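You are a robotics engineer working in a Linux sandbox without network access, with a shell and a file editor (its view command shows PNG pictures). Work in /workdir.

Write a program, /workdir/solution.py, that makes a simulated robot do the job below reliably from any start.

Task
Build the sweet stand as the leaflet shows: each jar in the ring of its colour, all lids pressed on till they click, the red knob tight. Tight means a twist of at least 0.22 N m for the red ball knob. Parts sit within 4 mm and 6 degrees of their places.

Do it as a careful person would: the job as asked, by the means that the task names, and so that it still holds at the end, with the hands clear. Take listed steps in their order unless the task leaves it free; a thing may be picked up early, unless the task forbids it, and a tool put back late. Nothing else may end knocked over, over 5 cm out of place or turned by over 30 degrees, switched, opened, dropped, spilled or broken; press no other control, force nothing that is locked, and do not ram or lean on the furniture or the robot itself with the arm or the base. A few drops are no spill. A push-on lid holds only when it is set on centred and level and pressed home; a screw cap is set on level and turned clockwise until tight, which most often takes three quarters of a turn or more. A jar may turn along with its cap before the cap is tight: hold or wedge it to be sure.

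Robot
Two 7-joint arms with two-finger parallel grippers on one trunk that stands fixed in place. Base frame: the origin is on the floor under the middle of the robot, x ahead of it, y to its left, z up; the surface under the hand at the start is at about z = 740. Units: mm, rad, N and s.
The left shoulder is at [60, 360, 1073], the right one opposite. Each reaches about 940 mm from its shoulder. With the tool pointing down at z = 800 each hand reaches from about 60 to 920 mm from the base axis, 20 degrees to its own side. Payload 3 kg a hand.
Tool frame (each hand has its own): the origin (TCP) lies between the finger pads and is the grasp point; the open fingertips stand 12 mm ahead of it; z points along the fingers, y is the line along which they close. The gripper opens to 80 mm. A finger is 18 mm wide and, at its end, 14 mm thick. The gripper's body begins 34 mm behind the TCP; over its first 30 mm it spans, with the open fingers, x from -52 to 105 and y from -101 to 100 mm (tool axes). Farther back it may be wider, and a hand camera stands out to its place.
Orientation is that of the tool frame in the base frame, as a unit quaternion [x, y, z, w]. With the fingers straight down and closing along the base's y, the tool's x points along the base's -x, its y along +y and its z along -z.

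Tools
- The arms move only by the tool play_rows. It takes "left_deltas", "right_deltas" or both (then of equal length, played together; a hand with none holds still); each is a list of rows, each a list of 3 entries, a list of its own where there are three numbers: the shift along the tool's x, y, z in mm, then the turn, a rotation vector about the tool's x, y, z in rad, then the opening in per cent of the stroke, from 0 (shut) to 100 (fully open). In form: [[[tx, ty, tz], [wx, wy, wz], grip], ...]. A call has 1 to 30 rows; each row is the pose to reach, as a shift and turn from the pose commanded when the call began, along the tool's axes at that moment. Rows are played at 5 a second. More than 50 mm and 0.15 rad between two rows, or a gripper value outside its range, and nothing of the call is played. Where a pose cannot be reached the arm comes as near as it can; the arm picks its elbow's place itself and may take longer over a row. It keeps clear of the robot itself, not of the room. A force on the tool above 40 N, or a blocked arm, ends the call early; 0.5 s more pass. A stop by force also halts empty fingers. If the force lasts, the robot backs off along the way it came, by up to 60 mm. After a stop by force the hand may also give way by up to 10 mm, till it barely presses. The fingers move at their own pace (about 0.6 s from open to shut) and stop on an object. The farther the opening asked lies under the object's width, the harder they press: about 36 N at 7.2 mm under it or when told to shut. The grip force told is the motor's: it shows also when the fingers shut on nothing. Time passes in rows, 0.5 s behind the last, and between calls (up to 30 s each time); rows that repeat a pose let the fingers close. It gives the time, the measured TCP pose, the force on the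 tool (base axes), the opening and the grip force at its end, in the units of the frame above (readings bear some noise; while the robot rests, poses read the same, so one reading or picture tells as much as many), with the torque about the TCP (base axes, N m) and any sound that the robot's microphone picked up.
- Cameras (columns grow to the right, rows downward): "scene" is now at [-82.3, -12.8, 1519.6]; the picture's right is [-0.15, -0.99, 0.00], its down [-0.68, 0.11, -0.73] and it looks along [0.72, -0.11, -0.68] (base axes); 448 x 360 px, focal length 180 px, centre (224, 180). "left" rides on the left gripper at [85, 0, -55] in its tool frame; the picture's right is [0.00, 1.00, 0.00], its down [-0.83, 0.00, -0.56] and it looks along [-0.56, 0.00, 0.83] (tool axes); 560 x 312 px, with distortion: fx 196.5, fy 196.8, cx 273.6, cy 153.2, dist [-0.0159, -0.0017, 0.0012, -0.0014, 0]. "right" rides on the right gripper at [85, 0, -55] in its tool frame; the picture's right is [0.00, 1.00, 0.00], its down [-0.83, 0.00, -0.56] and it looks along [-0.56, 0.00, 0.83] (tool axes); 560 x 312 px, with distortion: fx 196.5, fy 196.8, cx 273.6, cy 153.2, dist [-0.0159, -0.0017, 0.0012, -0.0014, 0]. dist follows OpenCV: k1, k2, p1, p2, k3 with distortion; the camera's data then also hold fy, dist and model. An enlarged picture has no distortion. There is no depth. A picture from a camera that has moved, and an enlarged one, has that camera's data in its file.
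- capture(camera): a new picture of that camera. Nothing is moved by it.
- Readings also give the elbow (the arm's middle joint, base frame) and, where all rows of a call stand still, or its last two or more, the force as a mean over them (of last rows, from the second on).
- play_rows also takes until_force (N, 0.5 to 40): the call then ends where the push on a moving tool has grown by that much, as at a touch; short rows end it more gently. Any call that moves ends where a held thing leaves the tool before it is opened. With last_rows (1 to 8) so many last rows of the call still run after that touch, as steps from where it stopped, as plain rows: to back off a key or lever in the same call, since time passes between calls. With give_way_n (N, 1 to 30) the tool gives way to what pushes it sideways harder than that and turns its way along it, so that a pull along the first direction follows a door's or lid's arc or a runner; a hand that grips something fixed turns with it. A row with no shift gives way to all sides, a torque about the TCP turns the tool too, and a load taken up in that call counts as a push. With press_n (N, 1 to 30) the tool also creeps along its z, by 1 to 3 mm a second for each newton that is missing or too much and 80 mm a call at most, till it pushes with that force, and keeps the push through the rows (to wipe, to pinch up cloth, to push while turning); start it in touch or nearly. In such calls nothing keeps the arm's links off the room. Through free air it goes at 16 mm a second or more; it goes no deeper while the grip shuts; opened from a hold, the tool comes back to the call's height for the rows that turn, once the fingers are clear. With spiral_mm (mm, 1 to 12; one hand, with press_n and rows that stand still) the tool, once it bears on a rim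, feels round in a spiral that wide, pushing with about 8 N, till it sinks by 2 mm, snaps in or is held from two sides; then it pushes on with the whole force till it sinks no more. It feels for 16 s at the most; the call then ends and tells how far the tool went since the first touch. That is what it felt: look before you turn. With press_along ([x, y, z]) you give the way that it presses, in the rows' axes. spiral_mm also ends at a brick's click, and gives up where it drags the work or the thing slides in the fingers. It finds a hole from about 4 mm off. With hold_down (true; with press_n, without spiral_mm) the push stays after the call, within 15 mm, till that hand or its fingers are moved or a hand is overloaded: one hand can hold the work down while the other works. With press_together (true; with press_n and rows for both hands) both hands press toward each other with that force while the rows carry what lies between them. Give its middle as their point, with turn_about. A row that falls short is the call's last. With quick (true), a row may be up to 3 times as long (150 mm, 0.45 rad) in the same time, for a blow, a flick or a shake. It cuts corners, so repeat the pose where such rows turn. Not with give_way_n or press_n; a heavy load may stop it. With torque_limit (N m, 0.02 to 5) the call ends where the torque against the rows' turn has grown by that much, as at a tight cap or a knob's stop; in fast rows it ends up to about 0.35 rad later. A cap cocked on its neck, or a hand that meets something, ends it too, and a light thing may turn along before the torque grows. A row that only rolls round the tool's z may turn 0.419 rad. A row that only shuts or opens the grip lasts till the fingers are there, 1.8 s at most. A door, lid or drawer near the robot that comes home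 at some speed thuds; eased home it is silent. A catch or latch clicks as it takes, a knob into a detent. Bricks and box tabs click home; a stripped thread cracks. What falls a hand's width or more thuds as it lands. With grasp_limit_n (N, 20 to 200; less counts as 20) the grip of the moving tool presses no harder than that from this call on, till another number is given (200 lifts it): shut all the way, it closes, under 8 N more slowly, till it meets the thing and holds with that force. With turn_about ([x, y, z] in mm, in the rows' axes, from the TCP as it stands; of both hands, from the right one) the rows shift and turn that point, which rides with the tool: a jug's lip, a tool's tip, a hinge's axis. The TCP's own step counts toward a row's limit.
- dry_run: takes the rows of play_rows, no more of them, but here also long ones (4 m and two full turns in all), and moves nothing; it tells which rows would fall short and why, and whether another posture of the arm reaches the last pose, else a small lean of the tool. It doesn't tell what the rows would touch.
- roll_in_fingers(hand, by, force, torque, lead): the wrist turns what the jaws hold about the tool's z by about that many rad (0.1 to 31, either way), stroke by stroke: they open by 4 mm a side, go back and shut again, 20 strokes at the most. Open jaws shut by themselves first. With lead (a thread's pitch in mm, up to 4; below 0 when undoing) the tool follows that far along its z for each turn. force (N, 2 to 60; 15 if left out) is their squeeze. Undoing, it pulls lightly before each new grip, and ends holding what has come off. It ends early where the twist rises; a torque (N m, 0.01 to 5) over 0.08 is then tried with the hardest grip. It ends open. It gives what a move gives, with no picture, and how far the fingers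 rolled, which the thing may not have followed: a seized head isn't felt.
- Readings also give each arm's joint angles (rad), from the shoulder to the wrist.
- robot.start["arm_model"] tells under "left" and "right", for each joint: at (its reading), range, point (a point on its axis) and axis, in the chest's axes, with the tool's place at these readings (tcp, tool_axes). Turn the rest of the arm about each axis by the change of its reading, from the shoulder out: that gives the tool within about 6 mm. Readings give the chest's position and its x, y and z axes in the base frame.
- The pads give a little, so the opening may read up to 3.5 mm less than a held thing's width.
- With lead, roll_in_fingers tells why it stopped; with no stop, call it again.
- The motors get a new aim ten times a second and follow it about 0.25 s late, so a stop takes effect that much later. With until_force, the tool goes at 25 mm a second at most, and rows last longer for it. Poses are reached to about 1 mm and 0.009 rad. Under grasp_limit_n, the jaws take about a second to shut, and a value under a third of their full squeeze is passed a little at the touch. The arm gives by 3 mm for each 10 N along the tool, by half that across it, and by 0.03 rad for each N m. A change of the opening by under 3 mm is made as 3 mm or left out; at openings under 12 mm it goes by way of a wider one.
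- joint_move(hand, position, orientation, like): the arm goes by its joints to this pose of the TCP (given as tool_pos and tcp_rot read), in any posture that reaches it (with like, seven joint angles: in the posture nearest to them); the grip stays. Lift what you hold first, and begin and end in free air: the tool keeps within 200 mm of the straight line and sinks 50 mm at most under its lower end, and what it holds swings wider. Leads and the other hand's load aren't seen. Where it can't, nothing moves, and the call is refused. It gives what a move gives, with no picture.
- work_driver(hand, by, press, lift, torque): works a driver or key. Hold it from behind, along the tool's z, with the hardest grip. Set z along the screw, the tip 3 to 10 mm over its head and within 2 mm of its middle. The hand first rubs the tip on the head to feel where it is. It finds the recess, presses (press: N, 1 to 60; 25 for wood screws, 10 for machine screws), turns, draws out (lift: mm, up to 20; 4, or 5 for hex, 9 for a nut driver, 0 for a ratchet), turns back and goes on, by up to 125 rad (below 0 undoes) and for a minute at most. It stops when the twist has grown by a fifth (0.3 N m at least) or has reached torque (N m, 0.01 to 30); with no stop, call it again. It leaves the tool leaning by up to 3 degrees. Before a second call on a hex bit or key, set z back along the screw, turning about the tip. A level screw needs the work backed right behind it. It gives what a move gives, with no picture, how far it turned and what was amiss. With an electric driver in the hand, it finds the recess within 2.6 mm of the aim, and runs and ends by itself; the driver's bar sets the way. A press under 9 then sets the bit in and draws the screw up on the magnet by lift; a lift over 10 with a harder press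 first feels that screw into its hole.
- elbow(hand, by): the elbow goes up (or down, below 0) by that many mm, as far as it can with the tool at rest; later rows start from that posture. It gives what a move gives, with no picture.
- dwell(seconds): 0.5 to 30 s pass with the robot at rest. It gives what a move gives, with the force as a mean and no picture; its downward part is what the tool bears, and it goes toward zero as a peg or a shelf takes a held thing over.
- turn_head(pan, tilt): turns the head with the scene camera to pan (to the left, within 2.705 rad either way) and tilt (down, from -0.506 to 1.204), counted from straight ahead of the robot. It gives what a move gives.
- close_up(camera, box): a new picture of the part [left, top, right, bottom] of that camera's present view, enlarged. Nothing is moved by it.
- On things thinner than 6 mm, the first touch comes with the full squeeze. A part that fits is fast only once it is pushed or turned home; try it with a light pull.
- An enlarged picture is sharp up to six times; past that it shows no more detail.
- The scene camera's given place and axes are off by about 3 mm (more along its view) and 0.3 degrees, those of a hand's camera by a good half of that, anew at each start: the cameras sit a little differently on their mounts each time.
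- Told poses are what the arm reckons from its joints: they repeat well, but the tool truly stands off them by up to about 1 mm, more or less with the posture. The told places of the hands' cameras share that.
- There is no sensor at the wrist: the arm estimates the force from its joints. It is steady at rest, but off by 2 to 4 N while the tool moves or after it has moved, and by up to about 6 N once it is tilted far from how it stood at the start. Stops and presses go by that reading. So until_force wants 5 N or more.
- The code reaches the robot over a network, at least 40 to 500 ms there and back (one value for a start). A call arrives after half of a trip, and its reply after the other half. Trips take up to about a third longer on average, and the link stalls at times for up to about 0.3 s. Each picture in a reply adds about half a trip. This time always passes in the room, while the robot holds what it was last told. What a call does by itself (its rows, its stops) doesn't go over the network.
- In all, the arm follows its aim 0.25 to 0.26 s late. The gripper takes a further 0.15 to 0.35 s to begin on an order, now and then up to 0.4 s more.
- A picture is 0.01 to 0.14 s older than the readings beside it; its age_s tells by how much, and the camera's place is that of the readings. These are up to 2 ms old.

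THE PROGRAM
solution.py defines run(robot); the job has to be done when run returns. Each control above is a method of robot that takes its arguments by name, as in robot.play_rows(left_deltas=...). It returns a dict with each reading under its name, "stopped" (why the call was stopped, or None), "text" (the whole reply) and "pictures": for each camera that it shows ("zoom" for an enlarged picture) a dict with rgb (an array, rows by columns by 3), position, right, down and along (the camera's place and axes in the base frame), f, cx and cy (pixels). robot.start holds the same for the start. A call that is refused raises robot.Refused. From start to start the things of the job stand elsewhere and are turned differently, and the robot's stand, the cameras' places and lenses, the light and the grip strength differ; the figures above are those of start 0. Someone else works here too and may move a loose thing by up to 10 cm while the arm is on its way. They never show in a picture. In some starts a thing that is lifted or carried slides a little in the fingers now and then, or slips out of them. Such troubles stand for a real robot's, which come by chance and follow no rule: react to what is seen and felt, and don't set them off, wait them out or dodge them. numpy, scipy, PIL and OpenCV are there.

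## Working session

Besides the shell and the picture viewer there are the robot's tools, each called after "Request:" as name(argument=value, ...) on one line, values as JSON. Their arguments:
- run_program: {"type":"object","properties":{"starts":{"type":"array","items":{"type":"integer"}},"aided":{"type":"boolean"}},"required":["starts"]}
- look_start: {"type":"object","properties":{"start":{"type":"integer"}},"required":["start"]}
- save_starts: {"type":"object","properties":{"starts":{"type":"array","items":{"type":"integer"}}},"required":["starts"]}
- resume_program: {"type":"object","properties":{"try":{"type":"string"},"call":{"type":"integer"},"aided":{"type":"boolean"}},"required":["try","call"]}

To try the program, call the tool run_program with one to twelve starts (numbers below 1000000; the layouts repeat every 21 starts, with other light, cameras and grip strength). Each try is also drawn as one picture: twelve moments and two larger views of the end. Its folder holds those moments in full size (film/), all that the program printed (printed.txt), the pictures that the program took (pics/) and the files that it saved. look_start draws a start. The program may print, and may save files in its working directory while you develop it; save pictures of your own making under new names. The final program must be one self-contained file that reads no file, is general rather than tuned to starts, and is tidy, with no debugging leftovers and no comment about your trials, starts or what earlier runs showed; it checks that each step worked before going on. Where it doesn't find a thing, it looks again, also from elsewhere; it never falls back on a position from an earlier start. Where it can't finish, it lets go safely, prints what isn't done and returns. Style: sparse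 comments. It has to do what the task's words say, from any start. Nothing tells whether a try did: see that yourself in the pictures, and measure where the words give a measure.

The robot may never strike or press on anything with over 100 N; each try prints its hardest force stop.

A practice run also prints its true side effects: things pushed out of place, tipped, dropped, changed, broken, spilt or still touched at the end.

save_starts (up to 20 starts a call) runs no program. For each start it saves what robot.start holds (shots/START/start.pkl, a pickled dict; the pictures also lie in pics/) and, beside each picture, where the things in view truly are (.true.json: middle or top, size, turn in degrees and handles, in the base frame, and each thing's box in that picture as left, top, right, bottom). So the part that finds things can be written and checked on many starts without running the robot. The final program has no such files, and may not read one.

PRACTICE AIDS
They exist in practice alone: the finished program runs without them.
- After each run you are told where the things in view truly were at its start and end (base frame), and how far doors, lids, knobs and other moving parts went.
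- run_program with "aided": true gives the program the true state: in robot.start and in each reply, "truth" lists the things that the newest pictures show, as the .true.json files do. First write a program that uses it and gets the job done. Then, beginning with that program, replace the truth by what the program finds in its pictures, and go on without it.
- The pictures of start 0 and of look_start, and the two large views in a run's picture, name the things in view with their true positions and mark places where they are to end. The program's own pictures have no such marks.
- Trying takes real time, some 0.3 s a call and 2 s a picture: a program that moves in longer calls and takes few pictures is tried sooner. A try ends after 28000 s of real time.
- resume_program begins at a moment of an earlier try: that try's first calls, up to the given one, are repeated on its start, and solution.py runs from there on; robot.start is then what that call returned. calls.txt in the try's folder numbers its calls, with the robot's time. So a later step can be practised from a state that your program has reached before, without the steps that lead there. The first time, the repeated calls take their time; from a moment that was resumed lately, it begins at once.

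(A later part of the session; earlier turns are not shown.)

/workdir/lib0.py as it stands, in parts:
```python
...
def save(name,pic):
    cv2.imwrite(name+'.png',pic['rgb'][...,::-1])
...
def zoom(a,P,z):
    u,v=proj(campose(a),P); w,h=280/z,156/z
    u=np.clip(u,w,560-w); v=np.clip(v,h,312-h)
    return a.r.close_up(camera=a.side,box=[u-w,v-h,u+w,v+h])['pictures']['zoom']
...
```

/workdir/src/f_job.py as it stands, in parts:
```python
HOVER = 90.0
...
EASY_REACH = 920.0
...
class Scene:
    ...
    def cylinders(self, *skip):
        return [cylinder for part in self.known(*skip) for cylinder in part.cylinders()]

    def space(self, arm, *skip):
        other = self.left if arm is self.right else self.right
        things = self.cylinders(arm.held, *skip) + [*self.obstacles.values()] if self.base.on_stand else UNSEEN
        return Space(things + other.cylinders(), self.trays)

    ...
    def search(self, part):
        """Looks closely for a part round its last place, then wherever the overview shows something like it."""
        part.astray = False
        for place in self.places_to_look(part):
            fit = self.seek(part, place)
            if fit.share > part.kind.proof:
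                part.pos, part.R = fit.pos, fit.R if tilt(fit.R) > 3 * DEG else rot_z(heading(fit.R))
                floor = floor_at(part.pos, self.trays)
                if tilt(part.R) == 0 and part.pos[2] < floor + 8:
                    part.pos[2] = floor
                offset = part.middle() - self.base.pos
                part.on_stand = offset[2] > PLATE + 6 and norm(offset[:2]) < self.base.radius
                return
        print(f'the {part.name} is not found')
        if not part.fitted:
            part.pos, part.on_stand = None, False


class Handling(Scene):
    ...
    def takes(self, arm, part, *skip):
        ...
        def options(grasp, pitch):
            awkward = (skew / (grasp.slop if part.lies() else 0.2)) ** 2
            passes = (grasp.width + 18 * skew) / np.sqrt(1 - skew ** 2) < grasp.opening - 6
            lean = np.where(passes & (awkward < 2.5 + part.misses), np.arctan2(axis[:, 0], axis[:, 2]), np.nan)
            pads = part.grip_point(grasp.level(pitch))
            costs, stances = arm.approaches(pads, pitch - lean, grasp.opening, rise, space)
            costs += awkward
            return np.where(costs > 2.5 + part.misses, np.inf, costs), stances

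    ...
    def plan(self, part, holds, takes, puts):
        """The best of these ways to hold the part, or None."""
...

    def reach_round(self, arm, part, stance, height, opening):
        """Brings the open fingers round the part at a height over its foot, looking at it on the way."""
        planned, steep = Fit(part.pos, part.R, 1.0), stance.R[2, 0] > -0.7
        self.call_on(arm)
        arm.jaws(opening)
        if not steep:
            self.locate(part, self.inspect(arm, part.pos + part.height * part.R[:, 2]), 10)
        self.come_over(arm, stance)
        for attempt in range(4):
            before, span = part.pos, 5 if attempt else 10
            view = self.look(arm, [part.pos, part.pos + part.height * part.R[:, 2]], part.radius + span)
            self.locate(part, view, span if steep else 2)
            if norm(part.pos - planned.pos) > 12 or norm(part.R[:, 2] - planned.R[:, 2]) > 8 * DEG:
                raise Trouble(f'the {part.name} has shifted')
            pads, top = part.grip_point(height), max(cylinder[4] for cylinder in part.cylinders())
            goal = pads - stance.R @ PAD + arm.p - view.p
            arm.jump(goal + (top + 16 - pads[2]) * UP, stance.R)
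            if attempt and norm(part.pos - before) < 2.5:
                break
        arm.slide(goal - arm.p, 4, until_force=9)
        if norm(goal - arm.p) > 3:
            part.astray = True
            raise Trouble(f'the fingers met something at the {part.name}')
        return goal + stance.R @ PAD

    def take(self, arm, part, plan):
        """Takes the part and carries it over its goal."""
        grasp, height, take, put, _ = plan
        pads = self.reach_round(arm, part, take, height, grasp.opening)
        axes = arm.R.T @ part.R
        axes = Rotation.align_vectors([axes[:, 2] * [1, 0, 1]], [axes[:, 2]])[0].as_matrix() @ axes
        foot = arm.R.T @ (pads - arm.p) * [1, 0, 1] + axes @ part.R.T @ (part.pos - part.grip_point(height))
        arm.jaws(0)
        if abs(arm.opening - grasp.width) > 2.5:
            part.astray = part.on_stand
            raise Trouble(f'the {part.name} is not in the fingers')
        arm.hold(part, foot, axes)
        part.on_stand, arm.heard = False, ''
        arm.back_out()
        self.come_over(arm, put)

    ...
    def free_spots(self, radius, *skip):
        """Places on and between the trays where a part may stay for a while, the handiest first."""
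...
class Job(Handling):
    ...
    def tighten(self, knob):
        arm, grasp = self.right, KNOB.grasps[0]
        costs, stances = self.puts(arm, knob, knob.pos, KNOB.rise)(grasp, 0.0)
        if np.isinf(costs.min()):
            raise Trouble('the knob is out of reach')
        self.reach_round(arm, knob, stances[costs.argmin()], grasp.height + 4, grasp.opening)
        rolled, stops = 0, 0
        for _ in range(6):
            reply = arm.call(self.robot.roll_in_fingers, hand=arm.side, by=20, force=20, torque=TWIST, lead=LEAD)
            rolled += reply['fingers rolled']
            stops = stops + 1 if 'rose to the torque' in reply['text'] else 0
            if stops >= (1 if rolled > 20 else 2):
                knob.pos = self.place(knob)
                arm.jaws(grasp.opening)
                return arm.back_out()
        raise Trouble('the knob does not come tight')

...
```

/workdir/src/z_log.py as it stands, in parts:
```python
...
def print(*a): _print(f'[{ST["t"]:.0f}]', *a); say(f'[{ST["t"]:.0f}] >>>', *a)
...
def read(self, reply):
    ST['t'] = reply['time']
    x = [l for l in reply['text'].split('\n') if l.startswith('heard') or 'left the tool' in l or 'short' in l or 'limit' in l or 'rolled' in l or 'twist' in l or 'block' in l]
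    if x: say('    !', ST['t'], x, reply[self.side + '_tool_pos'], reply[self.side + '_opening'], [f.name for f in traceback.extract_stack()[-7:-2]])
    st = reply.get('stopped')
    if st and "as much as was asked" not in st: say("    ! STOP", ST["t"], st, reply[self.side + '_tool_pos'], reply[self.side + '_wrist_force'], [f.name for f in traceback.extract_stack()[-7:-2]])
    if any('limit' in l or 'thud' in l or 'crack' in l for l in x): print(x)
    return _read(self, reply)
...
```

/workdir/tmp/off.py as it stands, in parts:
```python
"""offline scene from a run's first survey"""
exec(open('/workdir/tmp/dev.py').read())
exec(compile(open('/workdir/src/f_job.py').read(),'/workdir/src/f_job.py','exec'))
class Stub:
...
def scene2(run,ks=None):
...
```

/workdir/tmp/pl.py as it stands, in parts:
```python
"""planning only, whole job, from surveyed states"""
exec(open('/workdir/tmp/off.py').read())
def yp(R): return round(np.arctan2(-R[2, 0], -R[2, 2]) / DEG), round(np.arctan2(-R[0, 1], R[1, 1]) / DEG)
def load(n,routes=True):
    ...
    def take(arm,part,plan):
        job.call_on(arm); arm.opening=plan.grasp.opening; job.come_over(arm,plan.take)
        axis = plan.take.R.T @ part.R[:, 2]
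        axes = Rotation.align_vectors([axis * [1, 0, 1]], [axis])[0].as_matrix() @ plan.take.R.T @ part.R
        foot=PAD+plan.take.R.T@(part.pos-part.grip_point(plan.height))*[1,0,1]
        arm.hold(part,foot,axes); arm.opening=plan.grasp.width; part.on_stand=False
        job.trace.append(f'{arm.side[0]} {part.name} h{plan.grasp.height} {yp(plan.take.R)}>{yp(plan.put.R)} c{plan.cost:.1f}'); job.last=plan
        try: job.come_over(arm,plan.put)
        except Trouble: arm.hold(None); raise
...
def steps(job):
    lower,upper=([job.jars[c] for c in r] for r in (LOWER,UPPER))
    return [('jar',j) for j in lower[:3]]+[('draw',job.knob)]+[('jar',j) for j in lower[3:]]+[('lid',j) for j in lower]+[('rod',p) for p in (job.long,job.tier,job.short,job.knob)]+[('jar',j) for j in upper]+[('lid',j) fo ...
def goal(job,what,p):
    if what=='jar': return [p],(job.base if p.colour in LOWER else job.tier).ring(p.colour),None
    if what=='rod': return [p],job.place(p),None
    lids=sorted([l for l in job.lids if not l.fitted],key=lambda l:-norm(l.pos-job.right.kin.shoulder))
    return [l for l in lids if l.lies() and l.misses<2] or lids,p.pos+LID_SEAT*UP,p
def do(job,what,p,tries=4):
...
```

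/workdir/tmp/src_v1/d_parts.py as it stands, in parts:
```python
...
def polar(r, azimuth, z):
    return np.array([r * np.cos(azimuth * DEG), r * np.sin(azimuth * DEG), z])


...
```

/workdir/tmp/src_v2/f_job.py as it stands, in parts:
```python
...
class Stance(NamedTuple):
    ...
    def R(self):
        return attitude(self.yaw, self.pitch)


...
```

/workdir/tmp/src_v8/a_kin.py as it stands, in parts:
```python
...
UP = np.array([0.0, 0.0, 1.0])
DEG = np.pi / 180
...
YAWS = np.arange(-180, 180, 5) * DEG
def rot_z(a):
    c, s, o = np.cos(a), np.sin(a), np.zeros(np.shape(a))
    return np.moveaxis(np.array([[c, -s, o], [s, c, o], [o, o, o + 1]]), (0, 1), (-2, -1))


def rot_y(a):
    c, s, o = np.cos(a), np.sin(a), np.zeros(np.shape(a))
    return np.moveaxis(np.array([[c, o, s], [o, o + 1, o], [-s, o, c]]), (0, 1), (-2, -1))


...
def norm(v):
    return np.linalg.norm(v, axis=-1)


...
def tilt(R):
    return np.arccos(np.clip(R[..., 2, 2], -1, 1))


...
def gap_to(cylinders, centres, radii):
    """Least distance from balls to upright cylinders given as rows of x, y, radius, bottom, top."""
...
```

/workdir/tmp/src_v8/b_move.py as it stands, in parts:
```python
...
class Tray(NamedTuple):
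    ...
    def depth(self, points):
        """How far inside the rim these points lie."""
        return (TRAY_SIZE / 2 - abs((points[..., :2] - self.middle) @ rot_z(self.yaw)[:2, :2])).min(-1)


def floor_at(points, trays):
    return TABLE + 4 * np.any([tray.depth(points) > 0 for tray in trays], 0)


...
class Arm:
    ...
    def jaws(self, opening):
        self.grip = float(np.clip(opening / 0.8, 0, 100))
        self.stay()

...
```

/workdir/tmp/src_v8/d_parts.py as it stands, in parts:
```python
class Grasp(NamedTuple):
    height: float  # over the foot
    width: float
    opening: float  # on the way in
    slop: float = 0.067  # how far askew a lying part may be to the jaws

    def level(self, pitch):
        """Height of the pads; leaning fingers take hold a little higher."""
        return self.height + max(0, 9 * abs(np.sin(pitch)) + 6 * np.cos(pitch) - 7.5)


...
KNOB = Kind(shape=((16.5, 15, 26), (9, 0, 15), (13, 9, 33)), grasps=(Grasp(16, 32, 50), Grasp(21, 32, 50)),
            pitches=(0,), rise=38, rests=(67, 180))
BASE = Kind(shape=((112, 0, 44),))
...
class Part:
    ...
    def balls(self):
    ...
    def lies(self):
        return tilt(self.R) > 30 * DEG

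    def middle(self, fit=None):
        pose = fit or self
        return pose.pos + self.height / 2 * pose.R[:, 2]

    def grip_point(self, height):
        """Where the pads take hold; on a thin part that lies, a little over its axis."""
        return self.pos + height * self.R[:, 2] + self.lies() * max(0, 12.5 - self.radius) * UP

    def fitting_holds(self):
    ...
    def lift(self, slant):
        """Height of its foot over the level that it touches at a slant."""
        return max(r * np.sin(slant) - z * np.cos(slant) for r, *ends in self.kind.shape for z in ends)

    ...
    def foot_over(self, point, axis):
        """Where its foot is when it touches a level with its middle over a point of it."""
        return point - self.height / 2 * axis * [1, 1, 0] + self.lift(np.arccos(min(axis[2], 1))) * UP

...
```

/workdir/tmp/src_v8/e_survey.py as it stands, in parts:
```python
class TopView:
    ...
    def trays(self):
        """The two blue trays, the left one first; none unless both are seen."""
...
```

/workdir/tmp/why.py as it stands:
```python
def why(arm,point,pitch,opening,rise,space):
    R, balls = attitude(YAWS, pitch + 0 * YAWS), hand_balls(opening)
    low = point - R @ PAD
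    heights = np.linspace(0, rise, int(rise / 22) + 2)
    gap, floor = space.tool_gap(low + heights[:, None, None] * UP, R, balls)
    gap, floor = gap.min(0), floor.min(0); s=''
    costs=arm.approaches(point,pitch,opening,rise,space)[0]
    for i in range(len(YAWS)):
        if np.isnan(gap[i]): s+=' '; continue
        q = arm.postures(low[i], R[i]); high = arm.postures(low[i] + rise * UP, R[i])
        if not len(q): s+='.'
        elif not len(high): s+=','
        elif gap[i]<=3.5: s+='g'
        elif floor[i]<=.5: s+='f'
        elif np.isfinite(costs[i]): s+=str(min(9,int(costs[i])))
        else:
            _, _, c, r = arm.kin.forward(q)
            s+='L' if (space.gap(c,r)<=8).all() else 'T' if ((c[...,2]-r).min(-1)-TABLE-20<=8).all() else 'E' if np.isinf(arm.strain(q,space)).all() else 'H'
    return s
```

```bash
cd /workdir && python3 - <<'E'
import json,numpy as np
for ks in ((503,505,507),(533,535,537),(563,565,567),(594,596,598),(624,627,629,631)):
    P=np.array([json.load(open(f'/workdir/runs/035_start113/pics/{n}_zoom.json'))['position'] for n in ks]); print(ks,P.tolist())
E
cmp runs/035_start113/solution.py tmp/solution_v8.py; ls runs/036_start113; sed -n 1,60p runs/036_start113/log.txt | cut -c1-200
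```

```text
(503, 505, 507) [[528.0, -69.1, 986.4], [621.7, -2.6, 986.5], [621.6, -134.9, 985.7]]
(533, 535, 537) [[523.0, -68.8, 986.4], [617.4, -2.9, 986.9], [616.8, -134.9, 987.0]]
(563, 565, 567) [[523.5, -68.8, 986.2], [617.4, -3.1, 986.4], [616.3, -135.0, 986.4]]
(594, 596, 598) [[523.1, -69.3, 986.4], [617.0, -2.7, 986.4], [617.7, -134.2, 986.5]]
(624, 627, 629, 631) [[638.1, -36.8, 1179.7], [523.6, -68.1, 986.6], [616.8, -2.4, 986.4], [617.3, -133.3, 986.9]]
calls.txt
film
film.png
log.pkl
log.txt
pics
printed.txt
solution.py
    #1 mount_from pad_outline share 0.90 moved [-0.   1.1 -0.7] tilt 179.6 
    #2 mount_from pad_outline share 0.96 moved [-0.5  1.1  4.1] tilt 180.0 
  [38] survey [] cpu 3.9
  [38] plan ('green jar', [763.0, -2.0, 744.0], (47, (20, 110), (20, 80))) cpu 2.2
    #12 locate green jar share 0.84 moved [ 1.2  1.8 -0.5] tilt 0.0 err [-0.2 -0.9 -0.5] prior [-1.4 -2.7  0. ]
    #13 locate green jar share 0.80 moved [ 0.2 -0.  -1. ] tilt 0.0 err [ 0.  -0.9 -1. ] prior [-0.2 -0.9  0. ]
  [67] take ('right', 'green jar', 52.6) cpu 1.2
    #14 check_hold green jar share 0.76 moved [-0.  -0.2 -1.8] tilt 0.5 err [-1.  -1.3 -0.6] prior [-1.  -1.1  1.2]
    #14 locate base share 0.85 moved [ 0.7  0.7 -1. ] tilt 0.0 err [-0.4 -0.3 -1. ] prior [-1.1 -1.   0. ] yaw 0.4
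    #15 check_hold green jar share 0.76 moved [-0. -0. -0.] tilt 0.2 err [-0.1 -1.2 -0.7] prior [-0.  -1.1 -0.7]
    #15 locate base share 0.62 moved [ 0.3 -0.2 -0.7] tilt 0.0 err [-0.1 -0.5 -0.7] prior [-0.4 -0.3  0. ] yaw 0.2
  [74] sink 772 3.0 force [ 0.7 -1.7  3.7] cpu 0.0
    #16 locate green jar share 0.81 moved [ 0.9 -0.3 -0.5] tilt 0.0 err [-0.6 -0.8 -0.5] prior [-1.5 -0.5  0. ]
  [78] seat_jar green jar DONE cpu 3.7
  [78] plan ('yellow jar', [662.0, 86.0, 744.0], (47, (0, 50), (0, 35))) cpu 0.5
    #17 locate yellow jar share 0.91 moved [-0.8  0.1 -0.6] tilt 0.0 err [-0.8 -0.1 -0.6] prior [-0.  -0.2  0. ]
    #18 locate yellow jar share 0.90 moved [-0.3  0.1 -0.7] tilt 0.0 err [-1.  -0.  -0.7] prior [-0.8 -0.1  0. ]
  [106] take ('right', 'yellow jar', 53.0) cpu 3.2
    #19 check_hold yellow jar share 0.83 moved [-0.1 -0.1 -0.7] tilt 0.3 err [-0.3 -0.  -0.8] prior [-0.2  0.  -0. ]
    #19 locate base share 0.88 moved [ 0.2  0.1 -0.6] tilt 0.0 err [ 0.1 -0.4 -0.6] prior [-0.1 -0.5  0. ] yaw 0.6
    #20 check_hold yellow jar share 0.81 moved [ 0.1  0.1 -0.3] tilt 0.7 err [-0.4 -0.6 -1.5] prior [-0.5 -0.7 -1.2]
    #20 locate base share 0.69 moved [-0.4 -0.6 -0.7] tilt 0.0 err [-0.3 -1.  -0.7] prior [ 0.1 -0.4  0. ] yaw 0.5
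  [113] sink 772 2.3 force [ 0.8 -0.4  0.7] cpu 0.0
    #21 locate yellow jar share 0.85 moved [ 0.5 -0.4 -0.6] tilt 0.0 err [-0.6 -0.3 -0.6] prior [-1.1  0.1 -0. ]
  [116] seat_jar yellow jar DONE cpu 4.1
  [116] plan ('red jar', [797.0, 144.0, 744.0], (71.5, (35, 35), (35, 10))) cpu 2.3
    #22 locate red jar share 0.84 moved [ 0.   0.7 -0.4] tilt 0.0 err [-0.1 -0.2 -0.4] prior [-0.1 -0.9  0. ]
    #23 locate red jar share 0.83 moved [-0.3 -0.2 -0.5] tilt 0.0 err [-0.3 -0.5 -0.5] prior [-0.1 -0.2  0. ]
  [144] take ('right', 'red jar', 41.0) cpu 2.2
    #24 check_hold red jar share 0.75 moved [ 0.3  0.  -0.8] tilt 0.0 err [-0.4 -0.3 -0.3] prior [-0.7 -0.3  0.5]
    #24 locate base share 0.89 moved [-0.1 -0.1 -0.3] tilt 0.0 err [-0.4 -1.1 -0.3] prior [-0.3 -1.   0. ] yaw 0.5
    #25 check_hold red jar share 0.71 moved [ 0.1  0.  -0. ] tilt 0.0 err [-0.7  0.2 -0.6] prior [-0.7  0.2 -0.6]
    #25 check_hold red jar share 0.76 moved [0.7 0.1 3.1] tilt 0.0 err [-0.   0.3 -1.5] prior [-0.7  0.2 -4.6]
    #25 check_hold red jar share 0.26 moved [0.6 0.1 0.4] tilt 0.0 err [-0.1  0.3 -8.2] prior [-0.7  0.2 -8.6]
    #25 locate base share 0.81 moved [ 0.2  0.7 -0.4] tilt 0.0 err [-0.3 -0.5 -0.4] prior [-0.4 -1.1  0. ] yaw 0.6
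  [152] sink 772 3.1 force [1.6 0.6 4.2] cpu 0.0
    #26 locate red jar share 0.76 moved [-0.4 -0.  -0.7] tilt 0.0 err [-0.5 -0.6 -0.7] prior [-0.  -0.6 -0. ]
  [156] seat_jar red jar DONE cpu 4.7
  [160] relay ('knob', 0, False, array([873.7, -10.3, 744. ])) cpu 7.0
  [160] plan ('pink jar', [769.0, 76.0, 744.0], (47, (0, -25), (0, -80))) cpu 0.3
  [160] plan ('pink jar', [769.0, 76.0, 744.0], (47, (20, 0), (20, 90))) cpu 1.4
    #27 locate pink jar share 0.93 moved [1.6 0.6 0. ] tilt 0.0 err [-0.1  0.2  0. ] prior [-1.8 -0.4  0. ]
    #28 locate pink jar share 0.93 moved [ 0.2 -0.   0.1] tilt 0.0 err [0.1 0.2 0.1] prior [-0.1  0.2  0. ]
  [193] take ('left', 'pink jar', 53.4) cpu 0.1
    #29 check_hold pink jar share 0.83 moved [ 0.   0.  -0.2] tilt 0.3 err [ 0.1 -0.2 -0.4] prior [ 0.1 -0.3 -0.2]
  [199] sink 732 11.7 force [2.2 0.8 2.9] cpu 0.0
  [204] relay ('pink jar', 0, True, array([700. ,  79.8, 744.1])) cpu 2.9
  [204] clear_way ('knob', True) cpu 7.8
  [207] plan ('knob', [874.0, -10.0, 744.0], (16, (-40, -145), (-40, -160))) cpu 2.5
    #30 locate knob share 0.99 moved [-0.2  0.3  0.4] tilt 0.0 
    #31 locate knob share 0.99 moved [0.  0.2 0. ] tilt 0.0 
  [239] take ('right', 'knob', 31.6) cpu 0.3
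    #32 check_hold knob share 0.99 moved [-0.  -0.  -0.3] tilt 0.7 
  [245] sink 728 11.9 force [ 1.  -1.2  0.6] cpu 0.0
  [249] relay ('knob', 0, True, array([659.6, -80.3, 740.1])) cpu 7.6
  [249] plan ('blue jar', [675.0, 236.0, 744.0], (71.5, (35, 50), (35, -60))) cpu 2.4
    #33 locate blue jar share 0.90 moved [-0.3  0.9 -0.6] tilt 0.0 err [ 0.1 -0.8 -0.6] prior [ 0.3 -1.7  0. ]
    #34 locate blue jar share 0.85 moved [-0.4 -0.3 -0.8] tilt 0.0 err [-0.3 -1.1 -0.8] prior [ 0.1 -0.8  0. ]
  [272] take ('right', 'blue jar', 41.0) cpu 0.3
    #35 check_hold blue jar share 0.73 moved [ 0.1 -0.  -1. ] tilt 0.4 err [-0.3 -0.7 -0.5] prior [-0.4 -0.7  0.5]
```

```bash
cd /workdir && cat > tmp/c113d.py <<'E'
exec(open('/workdir/tmp/pl.py').read()); exec(open('/workdir/tmp/why.py').read())
def state113():
    job=load(113%21,routes=False); j2=scene2('035_start113')
    print('trays then',job.trays,'now',j2.trays); job.trays=j2.trays
    for what,p in [s for s in steps(job) if s[0]!='draw'][:13]:
        c,seat,sup=goal(job,what,p); q=c[0]; q.pos,q.R,q.on_stand,q.fitted=seat,job.base.R,True,True
    job.jars['pink'].pos=np.array([700.,80,744])
    k=job.knob; k.pos,k.R=pickle.load(open('/workdir/tmp/k113.pkl','rb')); k.misses=1
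    return job,k
if sys.argv[0].endswith('c113d.py'):
    job,k=state113()
    arm=job.right; axis=k.R[:,2]@rot_z(YAWS); lean=np.arctan2(axis[:,0],axis[:,2])
    for g in KNOB.grasps:
        for pitch in (48,38,-58,68,88):
            print(g.height,pitch,why(arm,k.grip_point(g.level(pitch*DEG)),np.where(abs(axis[:,1])<.25,pitch*DEG-lean,np.nan),g.opening,HOVER,job.space(arm,k)))
    t0=time.time(); print(do(job,'rod',k,5),job.trace,time.time()-t0)
E
python3 tmp/c113d.py
```

```text
trays then [Tray(middle=array([774., 114.]), yaw=np.float64(-0.10471975511965978)), Tray(middle=array([ 772., -500.]), yaw=np.float64(0.07853981633974483))] now [Tray(middle=array([776., 112.]), yaw=np.float64(-0.07853981633974483)), Tray(middle=array([ 770., -502.]), yaw=np.float64(0.07853981633974483))]
16 48 ..                              ffffff                              ....
16 38 ..                              gfffff                              ....
16 -58 ff                              ......                              ffff
16 68 ..                              ffffff                              ....
16 88 ..                              ffffff                              ....
21 48 ..                              ffffff                              ....
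21 38 ..                              ggffff                              ....
21 -58 ff                              ......                              ffff
21 68 ..                              ffffff                              ....
21 88 ..                              ffffff                              ....
None ['!! no way to fetch the knob', '!! no way to fetch the knob', '!! no way to fetch the knob', '!! no way to fetch the knob', '!! no way to fetch the knob', 'FAILED rod knob'] 286.1290428638458
```

```bash
cd /workdir && cat tmp/mc2.py; nproc; free -g | head -2; cat runs/034_start108/printed.txt; grep -n "the knob" runs/0*/printed.txt | head -30
```

```text
"""a part falls somewhere about its way; planning only"""
exec(open('/workdir/tmp/pl.py').read())
rng=np.random.default_rng(int(sys.argv[1])); t00=time.time()
while time.time()-t00<float(sys.argv[2]):
    n=int(rng.integers(21)); job=load(n,routes=False); S=[s for s in steps(job) if s[0]!='draw']; k=int(rng.integers(len(S)))
    if S[k][1] is job.tier: continue
    for what,p in S[:k]:
        c,seat,sup=goal(job,what,p); q=c[0]; q.pos,q.R,q.on_stand,q.fitted=seat,job.base.R,True,True
    what,p=S[k]; c,seat,sup=goal(job,what,p); q=c[0]
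    t=rng.choice([0,0,.3,.6]); xy=q.pos[:2]+t*(seat-q.pos)[:2]+rng.normal(0,45,2)
    slant=q.kind.rests[int(rng.random()<.25) % len(q.kind.rests)] if q.kind is not LID else 141; az=rng.uniform(-180,180)
    q.R=rot_z(az*DEG)@rot_y(slant*DEG); q.pos=q.foot_over(np.r_[xy,floor_at(xy,job.trays)],q.R[:,2])
    b=q.balls()
    if gap_to(job.cylinders(q)+list(job.obstacles.values()),q.pos+b[:,:3]@q.R.T,b[:,3])<0 or xy[0]<job.trays[0].middle[0]-190 or xy[0]>job.trays[0].middle[0]+150: continue
    if min(abs(t.depth(xy)) for t in job.trays)<20: continue
    t0=time.time(); ok=do(job,what,p,3)
    print('OK ' if q.fitted else 'BAD',n,k,q.name,xy.round(),slant,round(az),f'{time.time()-t0:.0f}s',job.trace,flush=True)
2
               total        used        free      shared  buff/cache   available
Mem:               3           0           3           0           0           3
setback: the knob is not where it was
The stand is built.
runs/018_start0/printed.txt:8:[784] Not done: the short sleeve is not on the rod; the knob is not on the rod; the knob is not tight; the purple jar is not in its ring; the white jar is not in its ring; the pink jar is not in its ring; the purple jar is not closed; the white jar is not closed; the pink jar is not closed
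runs/019_start8/printed.txt:5:[967] setback: no way to fetch the knob
runs/019_start8/printed.txt:6:[1042] setback: no way to fetch the knob
runs/019_start8/printed.txt:7:[1115] setback: no way to fetch the knob
runs/019_start8/printed.txt:8:[1188] setback: no way to fetch the knob
runs/019_start8/printed.txt:9:[1257] setback: no way to fetch the knob
runs/019_start8/printed.txt:10:[1328] setback: no way to fetch the knob
runs/019_start8/printed.txt:11:[1328] Not done: the knob is not on the rod; the knob is not tight; the purple jar is not in its ring; the white jar is not in its ring; the pink jar is not in its ring; the purple jar is not closed; the white jar is not closed; the pink jar is not closed
runs/021_start7/printed.txt:6:[2312] setback: no way to fetch the knob
runs/021_start7/printed.txt:7:[2384] setback: no way to fetch the knob
runs/021_start7/printed.txt:8:[2453] setback: no way to fetch the knob
runs/021_start7/printed.txt:9:[2553] setback: no way to fetch the knob
runs/021_start7/printed.txt:10:[2626] setback: no way to fetch the knob
runs/021_start7/printed.txt:11:[2693] setback: no way to fetch the knob
runs/021_start7/printed.txt:12:[2693] Not done: the knob is not on the rod; the knob is not tight; the purple jar is not in its ring; the white jar is not in its ring; the pink jar is not in its ring; the purple jar is not closed; the white jar is not closed; the pink jar is not closed
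runs/022_start20/printed.txt:1:setback: no way to fetch the knob
runs/022_start29/printed.txt:1:setback: no way to fetch the knob
runs/022_start29/printed.txt:2:setback: no way to fetch the knob
runs/022_start29/printed.txt:3:setback: no way to fetch the knob
runs/022_start29/printed.txt:4:setback: no way to fetch the knob
runs/022_start29/printed.txt:5:setback: no way to fetch the knob
runs/022_start29/printed.txt:6:setback: no way to fetch the knob
runs/022_start29/printed.txt:7:Not done: the knob is not on the rod; the knob is not tight; the purple jar is not in its ring; the white jar is not in its ring; the pink jar is not in its ring; the purple jar is not closed; the white jar is not closed; the pink jar is not closed
runs/026_start20/printed.txt:2:setback: no way to fetch the knob
runs/027_start63/printed.txt:8:[1548] setback: the knob slipped out
runs/027_start67/printed.txt:10:[1342] Not done: the short sleeve is not on the rod; the knob is not on the rod; the knob is not tight; the purple jar is not in its ring; the white jar is not in its ring; the pink jar is not in its ring; the purple jar is not closed; the white jar is not closed; the pink jar is not closed
runs/027_start72/printed.txt:9:[687] Not done: the blue jar is not in its ring; the green jar is not closed; the yellow jar is not closed; the red jar is not closed; the blue jar is not closed; the orange jar is not closed; the long sleeve is not on the rod; the upper tier is not on the rod; the short sleeve is not on the rod; the knob is not on the rod; the knob is not tight; the purple jar is not in its ring; the white jar is not in its ring; the pink jar is not in its ring; the purple jar is not closed; the white jar is not closed; the pink jar is not closed
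runs/028_start67/printed.txt:9:[1283] setback: the knob slipped out
runs/028_start67/printed.txt:10:[1479] setback: the knob is not where it was
runs/028_start67/printed.txt:11:[1750] setback: the knob is not where it was
```

```bash
cd /workdir && cat > tmp/srch.py <<'E'
"""montage of the close search views that follow each later overview"""
import sys,json,glob,numpy as np
from PIL import Image, ImageDraw
rows=[]
for run in sys.argv[1:]:
    ns=sorted(int(f.split('/')[-1].split('_')[0]) for f in glob.glob(f'/workdir/runs/{run}/pics/*zoom.png'))
    Z=[json.load(open(f'/workdir/runs/{run}/pics/{n:03d}_zoom.json'))['position'][2] for n in ns]
    ov=[abs(z-1180)<3 for z in Z]
    for i in range(14,len(ns)-3):
        if all(ov[i:i+4]) and not ov[i-1]:
            j=i
            while j<len(ns) and ov[j]: j+=1
            rows.append([(run,ns[k]) for k in (i-2,i-1,j,j+1) if k<len(ns)])
W,H=400,223
m=Image.new('RGB',(W*4,H*len(rows)))
for r,row in enumerate(rows):
    for c,(run,n) in enumerate(row):
        im=Image.open(f'/workdir/runs/{run}/pics/{n:03d}_zoom.png').convert('RGB').point(lambda v:int(255*(v/255)**0.8)).resize((W,H))
        ImageDraw.Draw(im).text((4,4),f'{run} {n}',fill='yellow'); m.paste(im,(c*W,r*H))
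m.save('/workdir/tmp/srch.png'); print(len(rows))
E
python3 tmp/srch.py 034_start108 034_start105 035_start116 034_start104 034_start109 034_start111 034_start106 034_start102
```

```text
8
```

View /workdir/tmp/srch.png

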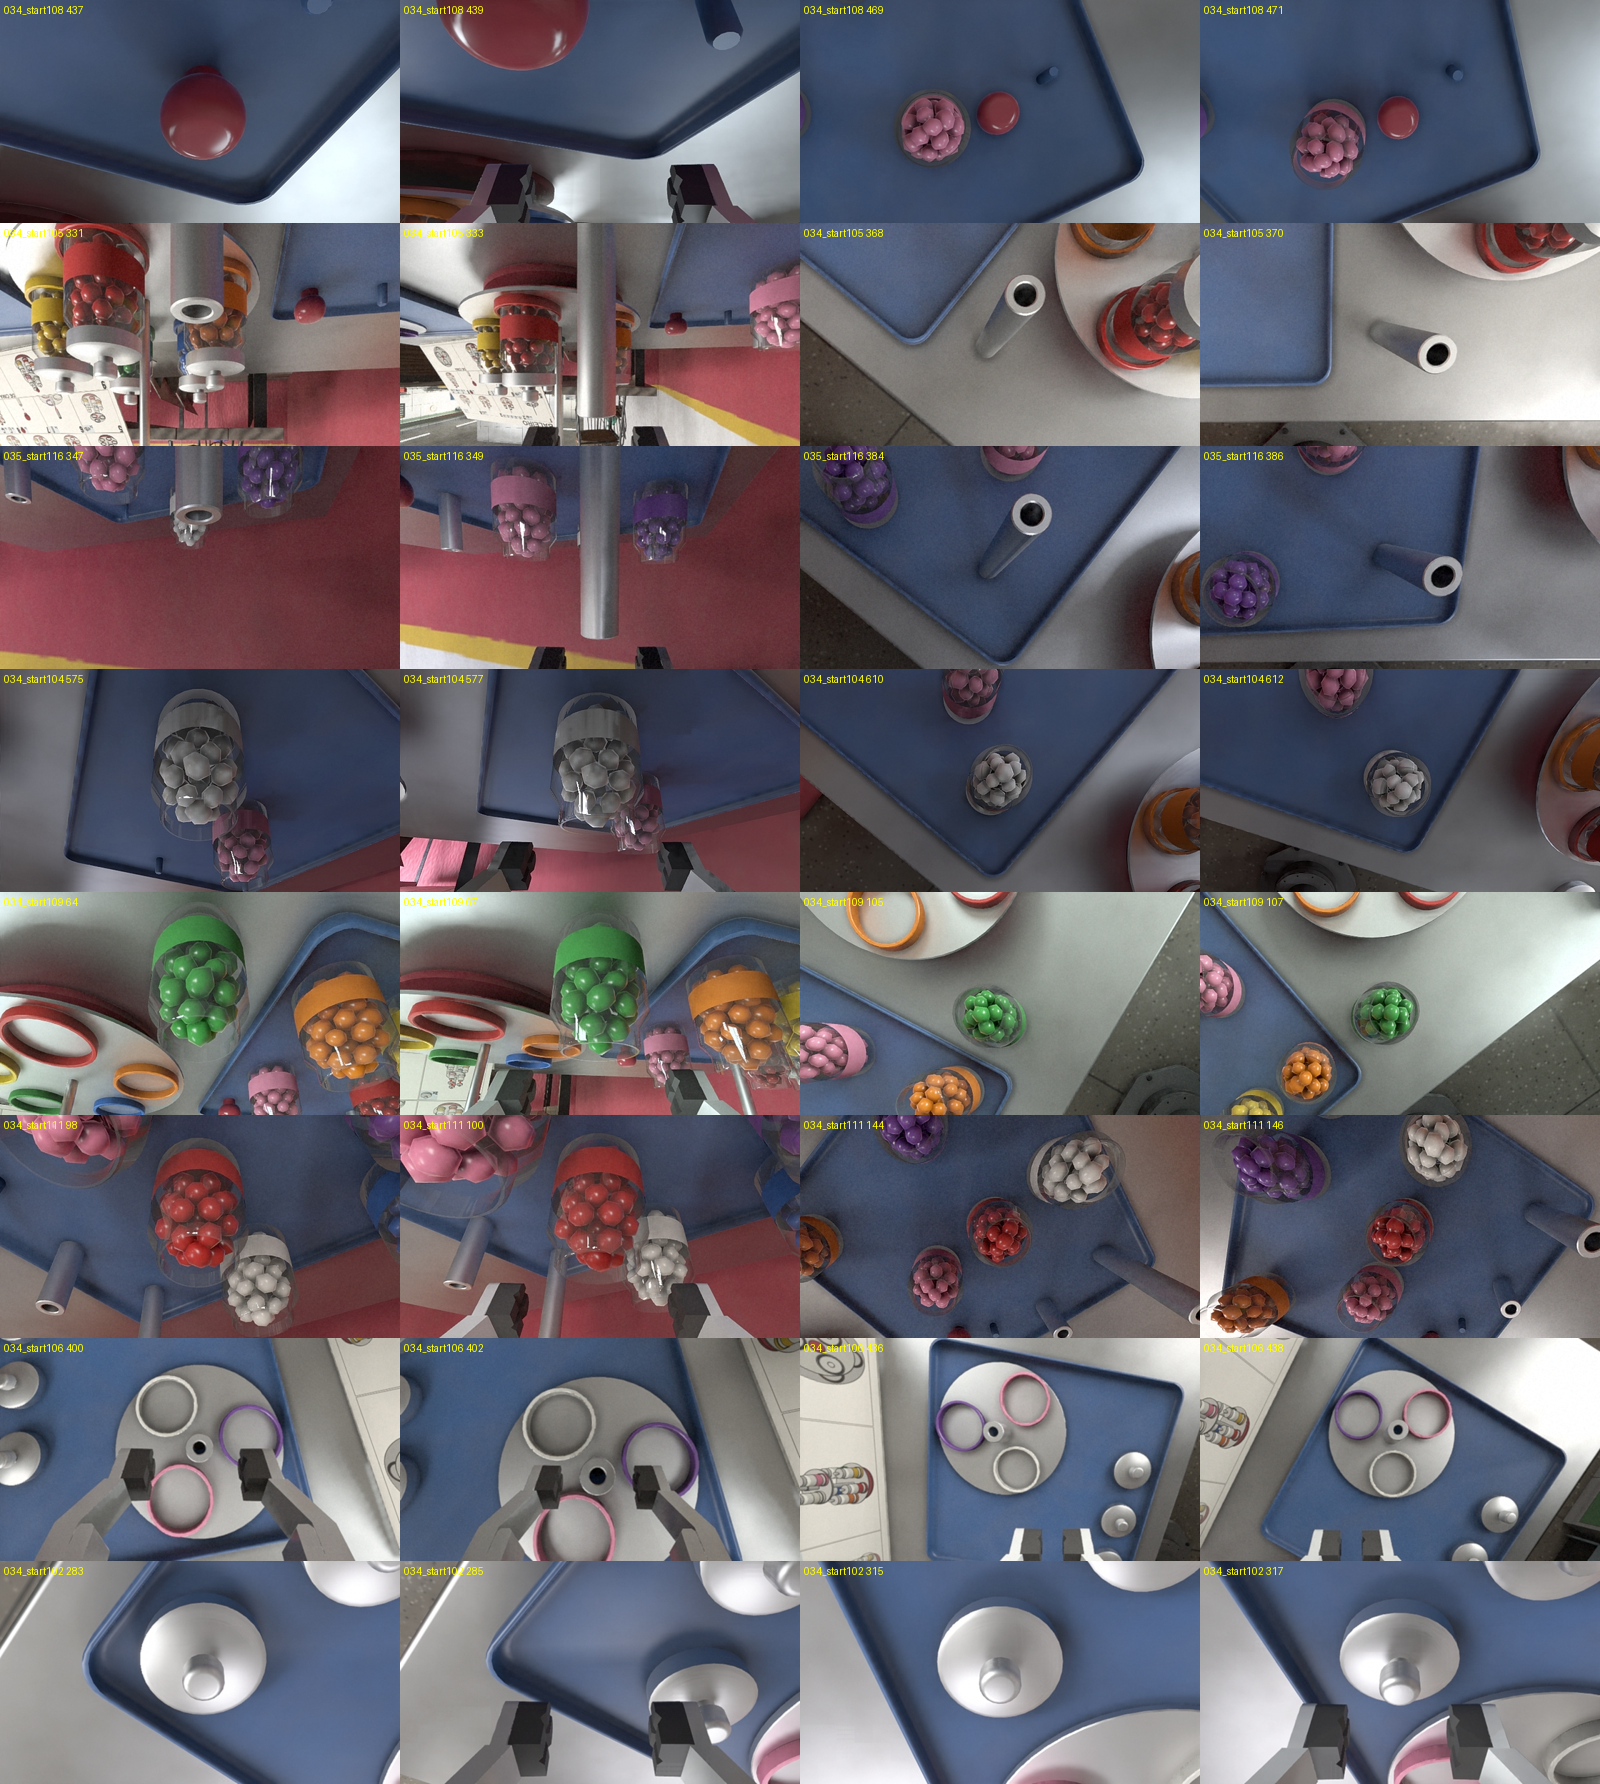

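```bash
cd /workdir && cat > tmp/mck.py <<'E'
"""toppled knob anywhere within 110 mm of where it waits; planning only"""
exec(open('/workdir/tmp/pl.py').read())
rng=np.random.default_rng(int(sys.argv[1])); done=0
while done<int(sys.argv[2]):
    n=int(rng.integers(21)); r,a,az=110*np.sqrt(rng.random()),rng.uniform(0,360),rng.uniform(-180,180)
    job=load(n,routes=False); S=[s for s in steps(job) if s[0]!='draw']; q=job.knob
    for what,p in S[:13]:
        c,seat,sup=goal(job,what,p); o=c[0]; o.pos,o.R,o.on_stand,o.fitted=seat,job.base.R,True,True
    if min(norm(q.middle()-arm.kin.shoulder) for arm in job.arms)>EASY_REACH: q.pos=job.free_spots(q.radius,q)[0]
    xy=q.pos[:2]+polar(r,a,0)[:2]
    q.R=rot_z(az*DEG)@rot_y(67*DEG); q.pos=q.foot_over(np.r_[xy,floor_at(xy,job.trays)],q.R[:,2])-UP; q.misses=1
    b=q.balls(); c=q.pos+b[:,:3]@q.R.T
    if gap_to(job.cylinders(q)+list(job.obstacles.values()),c,b[:,3])<0 or xy[0]<job.trays[0].middle[0]-200: continue
    if min((abs(t.depth(c)-2)-b[:,3]).min() for t in job.trays)<0: continue
    done+=1; t0=time.time(); d=job.trays[0].depth(xy); do(job,'rod',q,1)
    print('OK ' if q.fitted else 'BAD',n,xy.round(),'depth',round(d),'az',round(az),f'{time.time()-t0:.0f}s',job.trace,flush=True)
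E
cp -r src tmp/src_old && sed 's#/workdir/src/#/workdir/tmp/src_old/#g' tmp/dev.py > tmp/dev_old.py && sed 's#/workdir/src/#/workdir/tmp/src_old/#g; s#tmp/dev.py#tmp/dev_old.py#' tmp/off.py > tmp/off_old.py && sed 's#tmp/off.py#tmp/off_old.py#' tmp/pl.py > tmp/pl_o.py && sed 's#tmp/pl.py#tmp/pl_o.py#' tmp/mck.py > tmp/mck_old.py
python3 - <<'E'
import re
def sub(f,a,b):
    s=open(f).read(); assert s.count(a)==1,(f,a,s.count(a)); open(f,'w').write(s.replace(a,b))
d,f='src/d_parts.py','src/f_job.py'
sub(d,"""    slop: float = 0.067  # how far askew a lying part may be to the jaws
""","""    slop: float = 0.067  # how far askew a lying part may be to the jaws
    over: float = 0.0  # the axis of a lying part, so that the fingertips clear a tray's rim
""")
sub(d,"pitches=(0,), rise=38, rests=(67, 180))","pitches=(0,), rise=38, rests=(67, 180), rough=(Grasp(17, 32, 42), Grasp(17, 32, 44, over=4.5)))")
sub(d,'''    def grip_point(self, height):
        """Where the pads take hold; on a thin part that lies, a little over its axis."""
        return self.pos + height * self.R[:, 2] + self.lies() * max(0, 12.5 - self.radius) * UP
''','''    def grip_point(self, grasp, height):
        """Where the pads take hold; on a thin part that lies, a little over its axis."""
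        return self.pos + height * self.R[:, 2] + self.lies() * max(grasp.over, 12.5 - self.radius) * UP
''')
sub(f,"part.grip_point(grasp.level(pitch))","part.grip_point(grasp, grasp.level(pitch))")
sub(f,"def reach_round(self, arm, part, stance, height, opening):","def reach_round(self, arm, part, stance, grasp, height):")
sub(f,"""        arm.jaws(opening)
        if not steep:""","""        arm.jaws(grasp.opening)
        if not steep:""")
sub(f,"pads, top = part.grip_point(height),","pads, top = part.grip_point(grasp, height),")
sub(f,"self.reach_round(arm, part, take, height, grasp.opening)","self.reach_round(arm, part, take, grasp, height)")
sub(f,"(part.pos - part.grip_point(height))","(part.pos - part.grip_point(grasp, height))")
sub(f,"stances[costs.argmin()], grasp.height + 4, grasp.opening)","stances[costs.argmin()], grasp, grasp.height + 4)")
sub(f,"""                if tilt(part.R) == 0 and part.pos[2] < floor + 8:
                    part.pos[2] = floor
""","""                if tilt(part.R) == 0 and part.pos[2] < floor + 8:
                    part.pos[2] = floor
                part.pos[2] = max(part.pos[2], floor + part.lift(tilt(part.R)) - 1)
""")
sub('tmp/pl.py',"part.grip_point(plan.height)","part.grip_point(plan.grasp,plan.height)")
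sub('tmp/c113d.py',"k.grip_point(g.level","k.grip_point(g,g.level")
sub('tmp/c113d.py',"for g in KNOB.grasps:","for g in KNOB.rough:")
sub('tmp/c113d.py',"k.misses=1","k.misses=1; k.pos[2]=max(k.pos[2],740+k.lift(tilt(k.R))-1)")
E
grep -n grip_point src/*.py; export OMP_NUM_THREADS=1 OPENBLAS_NUM_THREADS=1
(timeout 540 python3 tmp/mck_old.py 1 50 > tmp/ko.txt 2>&1 &) ; python3 tmp/c113d.py; timeout 480 python3 tmp/mck.py 1 50 > tmp/kn.txt 2>&1; sleep 30; echo OLD; cut -c1-230 tmp/ko.txt; echo NEW; cut -c1-230 tmp/kn.txt
```

```text
src/d_parts.py:85:    def grip_point(self, grasp, height):
src/f_job.py:265:            pads = part.grip_point(grasp, grasp.level(pitch))
src/f_job.py:325:            pads, top = part.grip_point(grasp, height), max(cylinder[4] for cylinder in part.cylinders())
src/f_job.py:342:        foot = arm.R.T @ (pads - arm.p) * [1, 0, 1] + axes @ part.R.T @ (part.pos - part.grip_point(grasp, height))
trays then [Tray(middle=array([774., 114.]), yaw=np.float64(-0.10471975511965978)), Tray(middle=array([ 772., -500.]), yaw=np.float64(0.07853981633974483))] now [Tray(middle=array([776., 112.]), yaw=np.float64(-0.07853981633974483)), Tray(middle=array([ 770., -502.]), yaw=np.float64(0.07853981633974483))]
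17 48 ..                              000000                              ....
17 38 ..                              g21000                              ....
17 -58 00                              ......                              0000
17 68 ..                              000000                              ....
17 88 ..                              000000                              ....
17 48 ..                              000000                              ....
17 38 ..                              211fff                              ....
17 -58 00                              ......                              0000
17 68 ..                              000000                              ....
17 88 ..                              fff000                              ....
True ['l knob h17 (10, 175)>(-59, -170) c3.1 @[660, -80]', 'r knob h16 (0, -15)>(0, -25) c0.4'] 9.362001419067383
OLD
OK  10 [769.  12.] depth 68 az 118 9s ['l knob h21 (10, -65)>(-57, -95) c4.3 @[620, 20]', 'r knob h16 (0, 35)>(0, 10) c0.4']
BAD 5 [904.  50.] depth -30 az 91 42s ['!! no way to fetch the knob', 'FAILED rod knob']
OK  8 [641. 111.] depth 27 az 104 64s ['r knob h21 (20, 100)>(20, 165) c5.2 @[680, 40] t67 az165', 'l purple jar h47 (30, -20)>(30, 5) c0.4 @[860, 20]', 'l knob h16 (10, -15)>(-57, 125) c0.3 @[680, 40]', 'r knob h16 (0, 55)>(0, 30
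OK  2 [850.  52.] depth 31 az -35 46s ['l knob h21 (20, -35)>(20, -175) c4.2 @[640, 20] t67 az-175', 'l knob h16 (-50, -170)>(17, 40) c3.5 @[640, 20]', 'r knob h16 (0, 45)>(0, 25) c0.4']
OK  6 [803.  90.] depth 75 az 90 10s ['l knob h16 (-50, 90)>(17, 30) c2.5 @[620, 20]', 'r knob h16 (0, 40)>(0, 25) c0.4']
BAD 1 [912.  -1.] depth -43 az 166 43s ['!! no way to fetch the knob', 'FAILED rod knob']
OK  15 [741. 125.] depth 120 az -138 88s ['l pink jar h47 (0, -25)>(0, -30) c0.0 @[700, 20]', 'l knob h21 (10, -140)>(10, -155) c6.1 @[780, 100] t67 az-155', 'l knob h21 (10, 20)>(-57, -160) c4.2 @[640, -80]', 'r knob h16 (0, -70)
BAD 3 [830. -70.] depth -24 az 41 42s ['!! no way to fetch the knob', 'FAILED rod knob']
OK  19 [874. 108.] depth 59 az 127 50s ['l pink jar h47 (0, -20)>(0, -30) c0.0 @[680, 40]', 'l knob h16 (-30, 125)>(37, 5) c1.2 @[640, -100]', 'r knob h16 (0, -40)>(0, -45) c0.4']
BAD 11 [825. -72.] depth -32 az -111 41s ['!! no way to fetch the knob', 'FAILED rod knob']
BAD 4 [918. -24.] depth -33 az -10 41s ['!! no way to fetch the knob', 'FAILED rod knob']
BAD 15 [879.  53.] depth 59 az 167 42s ['!! no way to fetch the knob', 'FAILED rod knob']
NEW
OK  10 [769.  12.] depth 68 az 118 15s ['l knob h21 (10, -65)>(-57, -95) c4.3 @[620, 20]', 'r knob h16 (0, 35)>(0, 10) c0.4']
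BAD 5 [904.  50.] depth -30 az 91 84s ['!! no way to fetch the knob', 'FAILED rod knob']
OK  8 [641. 111.] depth 27 az 104 119s ['r knob h21 (20, 100)>(20, 165) c5.2 @[680, 40] t67 az165', 'l purple jar h47 (30, -20)>(30, 5) c0.4 @[860, 20]', 'l knob h16 (10, -15)>(-57, 125) c0.3 @[680, 40]', 'r knob h16 (0, 55)>(0, 3
OK  2 [850.  52.] depth 31 az -35 73s ['l knob h21 (20, -35)>(20, -175) c4.2 @[640, 20] t67 az-175', 'l knob h16 (-50, -170)>(17, 40) c3.5 @[640, 20]', 'r knob h16 (0, 45)>(0, 25) c0.4']
OK  6 [803.  90.] depth 75 az 90 14s ['l knob h16 (-50, 90)>(17, 30) c2.5 @[620, 20]', 'r knob h16 (0, 40)>(0, 25) c0.4']
BAD 1 [912.  -1.] depth -43 az 166 84s ['!! no way to fetch the knob', 'FAILED rod knob']
```

```bash
cd /workdir && cat > tmp/k8.py <<'E'
exec(open('/workdir/tmp/pl.py').read()); exec(open('/workdir/tmp/why.py').read())
C=[(5,(904,50),91),(1,(912,-1),166),(3,(830,-70),41),(11,(825,-72),-111),(4,(918,-24),-10),(15,(879,53),167)]
for n,xy,az in C:
    job=load(n,routes=False); S=[s for s in steps(job) if s[0]!='draw']; q=job.knob; xy=np.array(xy,float)
    for what,p in S[:13]:
        c,seat,sup=goal(job,what,p); o=c[0]; o.pos,o.R,o.on_stand,o.fitted=seat,job.base.R,True,True
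    print(n,xy,az,'base',job.base.pos.round(),'knob was',q.pos.round())
    q.R=rot_z(az*DEG)@rot_y(67*DEG); q.pos=q.foot_over(np.r_[xy,floor_at(xy,job.trays)],q.R[:,2])-UP
    g=Grasp(20,32,50,.5,4.5); skew=abs((q.R[:,2]@rot_z(YAWS))[:,1])
    print('       skew',''.join(str(min(9,int(s*10))) for s in skew))
    for arm in job.arms:
        for lean in (0,20,40,-20,-40,-55):
            w=why(arm,q.grip_point(g,20),lean*DEG,50,HOVER,job.space(arm,q))
            if any(c.isdigit() for c in w): print(f'{arm.side:6} {lean:4}',w)
E
OMP_NUM_THREADS=1 python3 tmp/k8.py; cut -c1-100 tmp/ko.txt | tail -3
```

```text
5 [904.  50.] 91 base [ 731. -143.  740.] knob was [824.  36. 744.]
       skew 999888877665443210001223455667788899999888877665443210001223455667788899
1 [912.  -1.] 166 base [ 778. -209.  740.] knob was [836.   8. 744.]
       skew 223455667788899999888877665443210001223455667788899999888877665443210001
3 [830. -70.] 41 base [ 750. -200.  740.] knob was [815.  15. 744.]
       skew 654432100012234556677888999998888776654432100012234556677888999998888776
11 [825. -72.] -111 base [ 727. -203.  740.] knob was [804.  16. 744.]
       skew 887766554322100012344566778888999998887766554322100012344566778888999998
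left    -55 ggg.......................................................L3gggggggggggg
4 [918. -24.] -10 base [ 767. -152.  740.] knob was [845.  47. 744.]
       skew 123345567778889999988877765543321000123345567778889999988877765543321000
15 [879.  53.] 167 base [ 785. -189.  740.] knob was [849. 136. 744.]
       skew 223455667788899999888877665443211001223455667788899999888877665443211001
BAD 11 [825. -72.] depth -32 az -111 41s ['!! no way to fetch the knob', 'FAILED rod knob']
BAD 4 [918. -24.] depth -33 az -10 41s ['!! no way to fetch the knob', 'FAILED rod knob']
BAD 15 [879.  53.] depth 59 az 167 42s ['!! no way to fetch the knob', 'FAILED rod knob']
```

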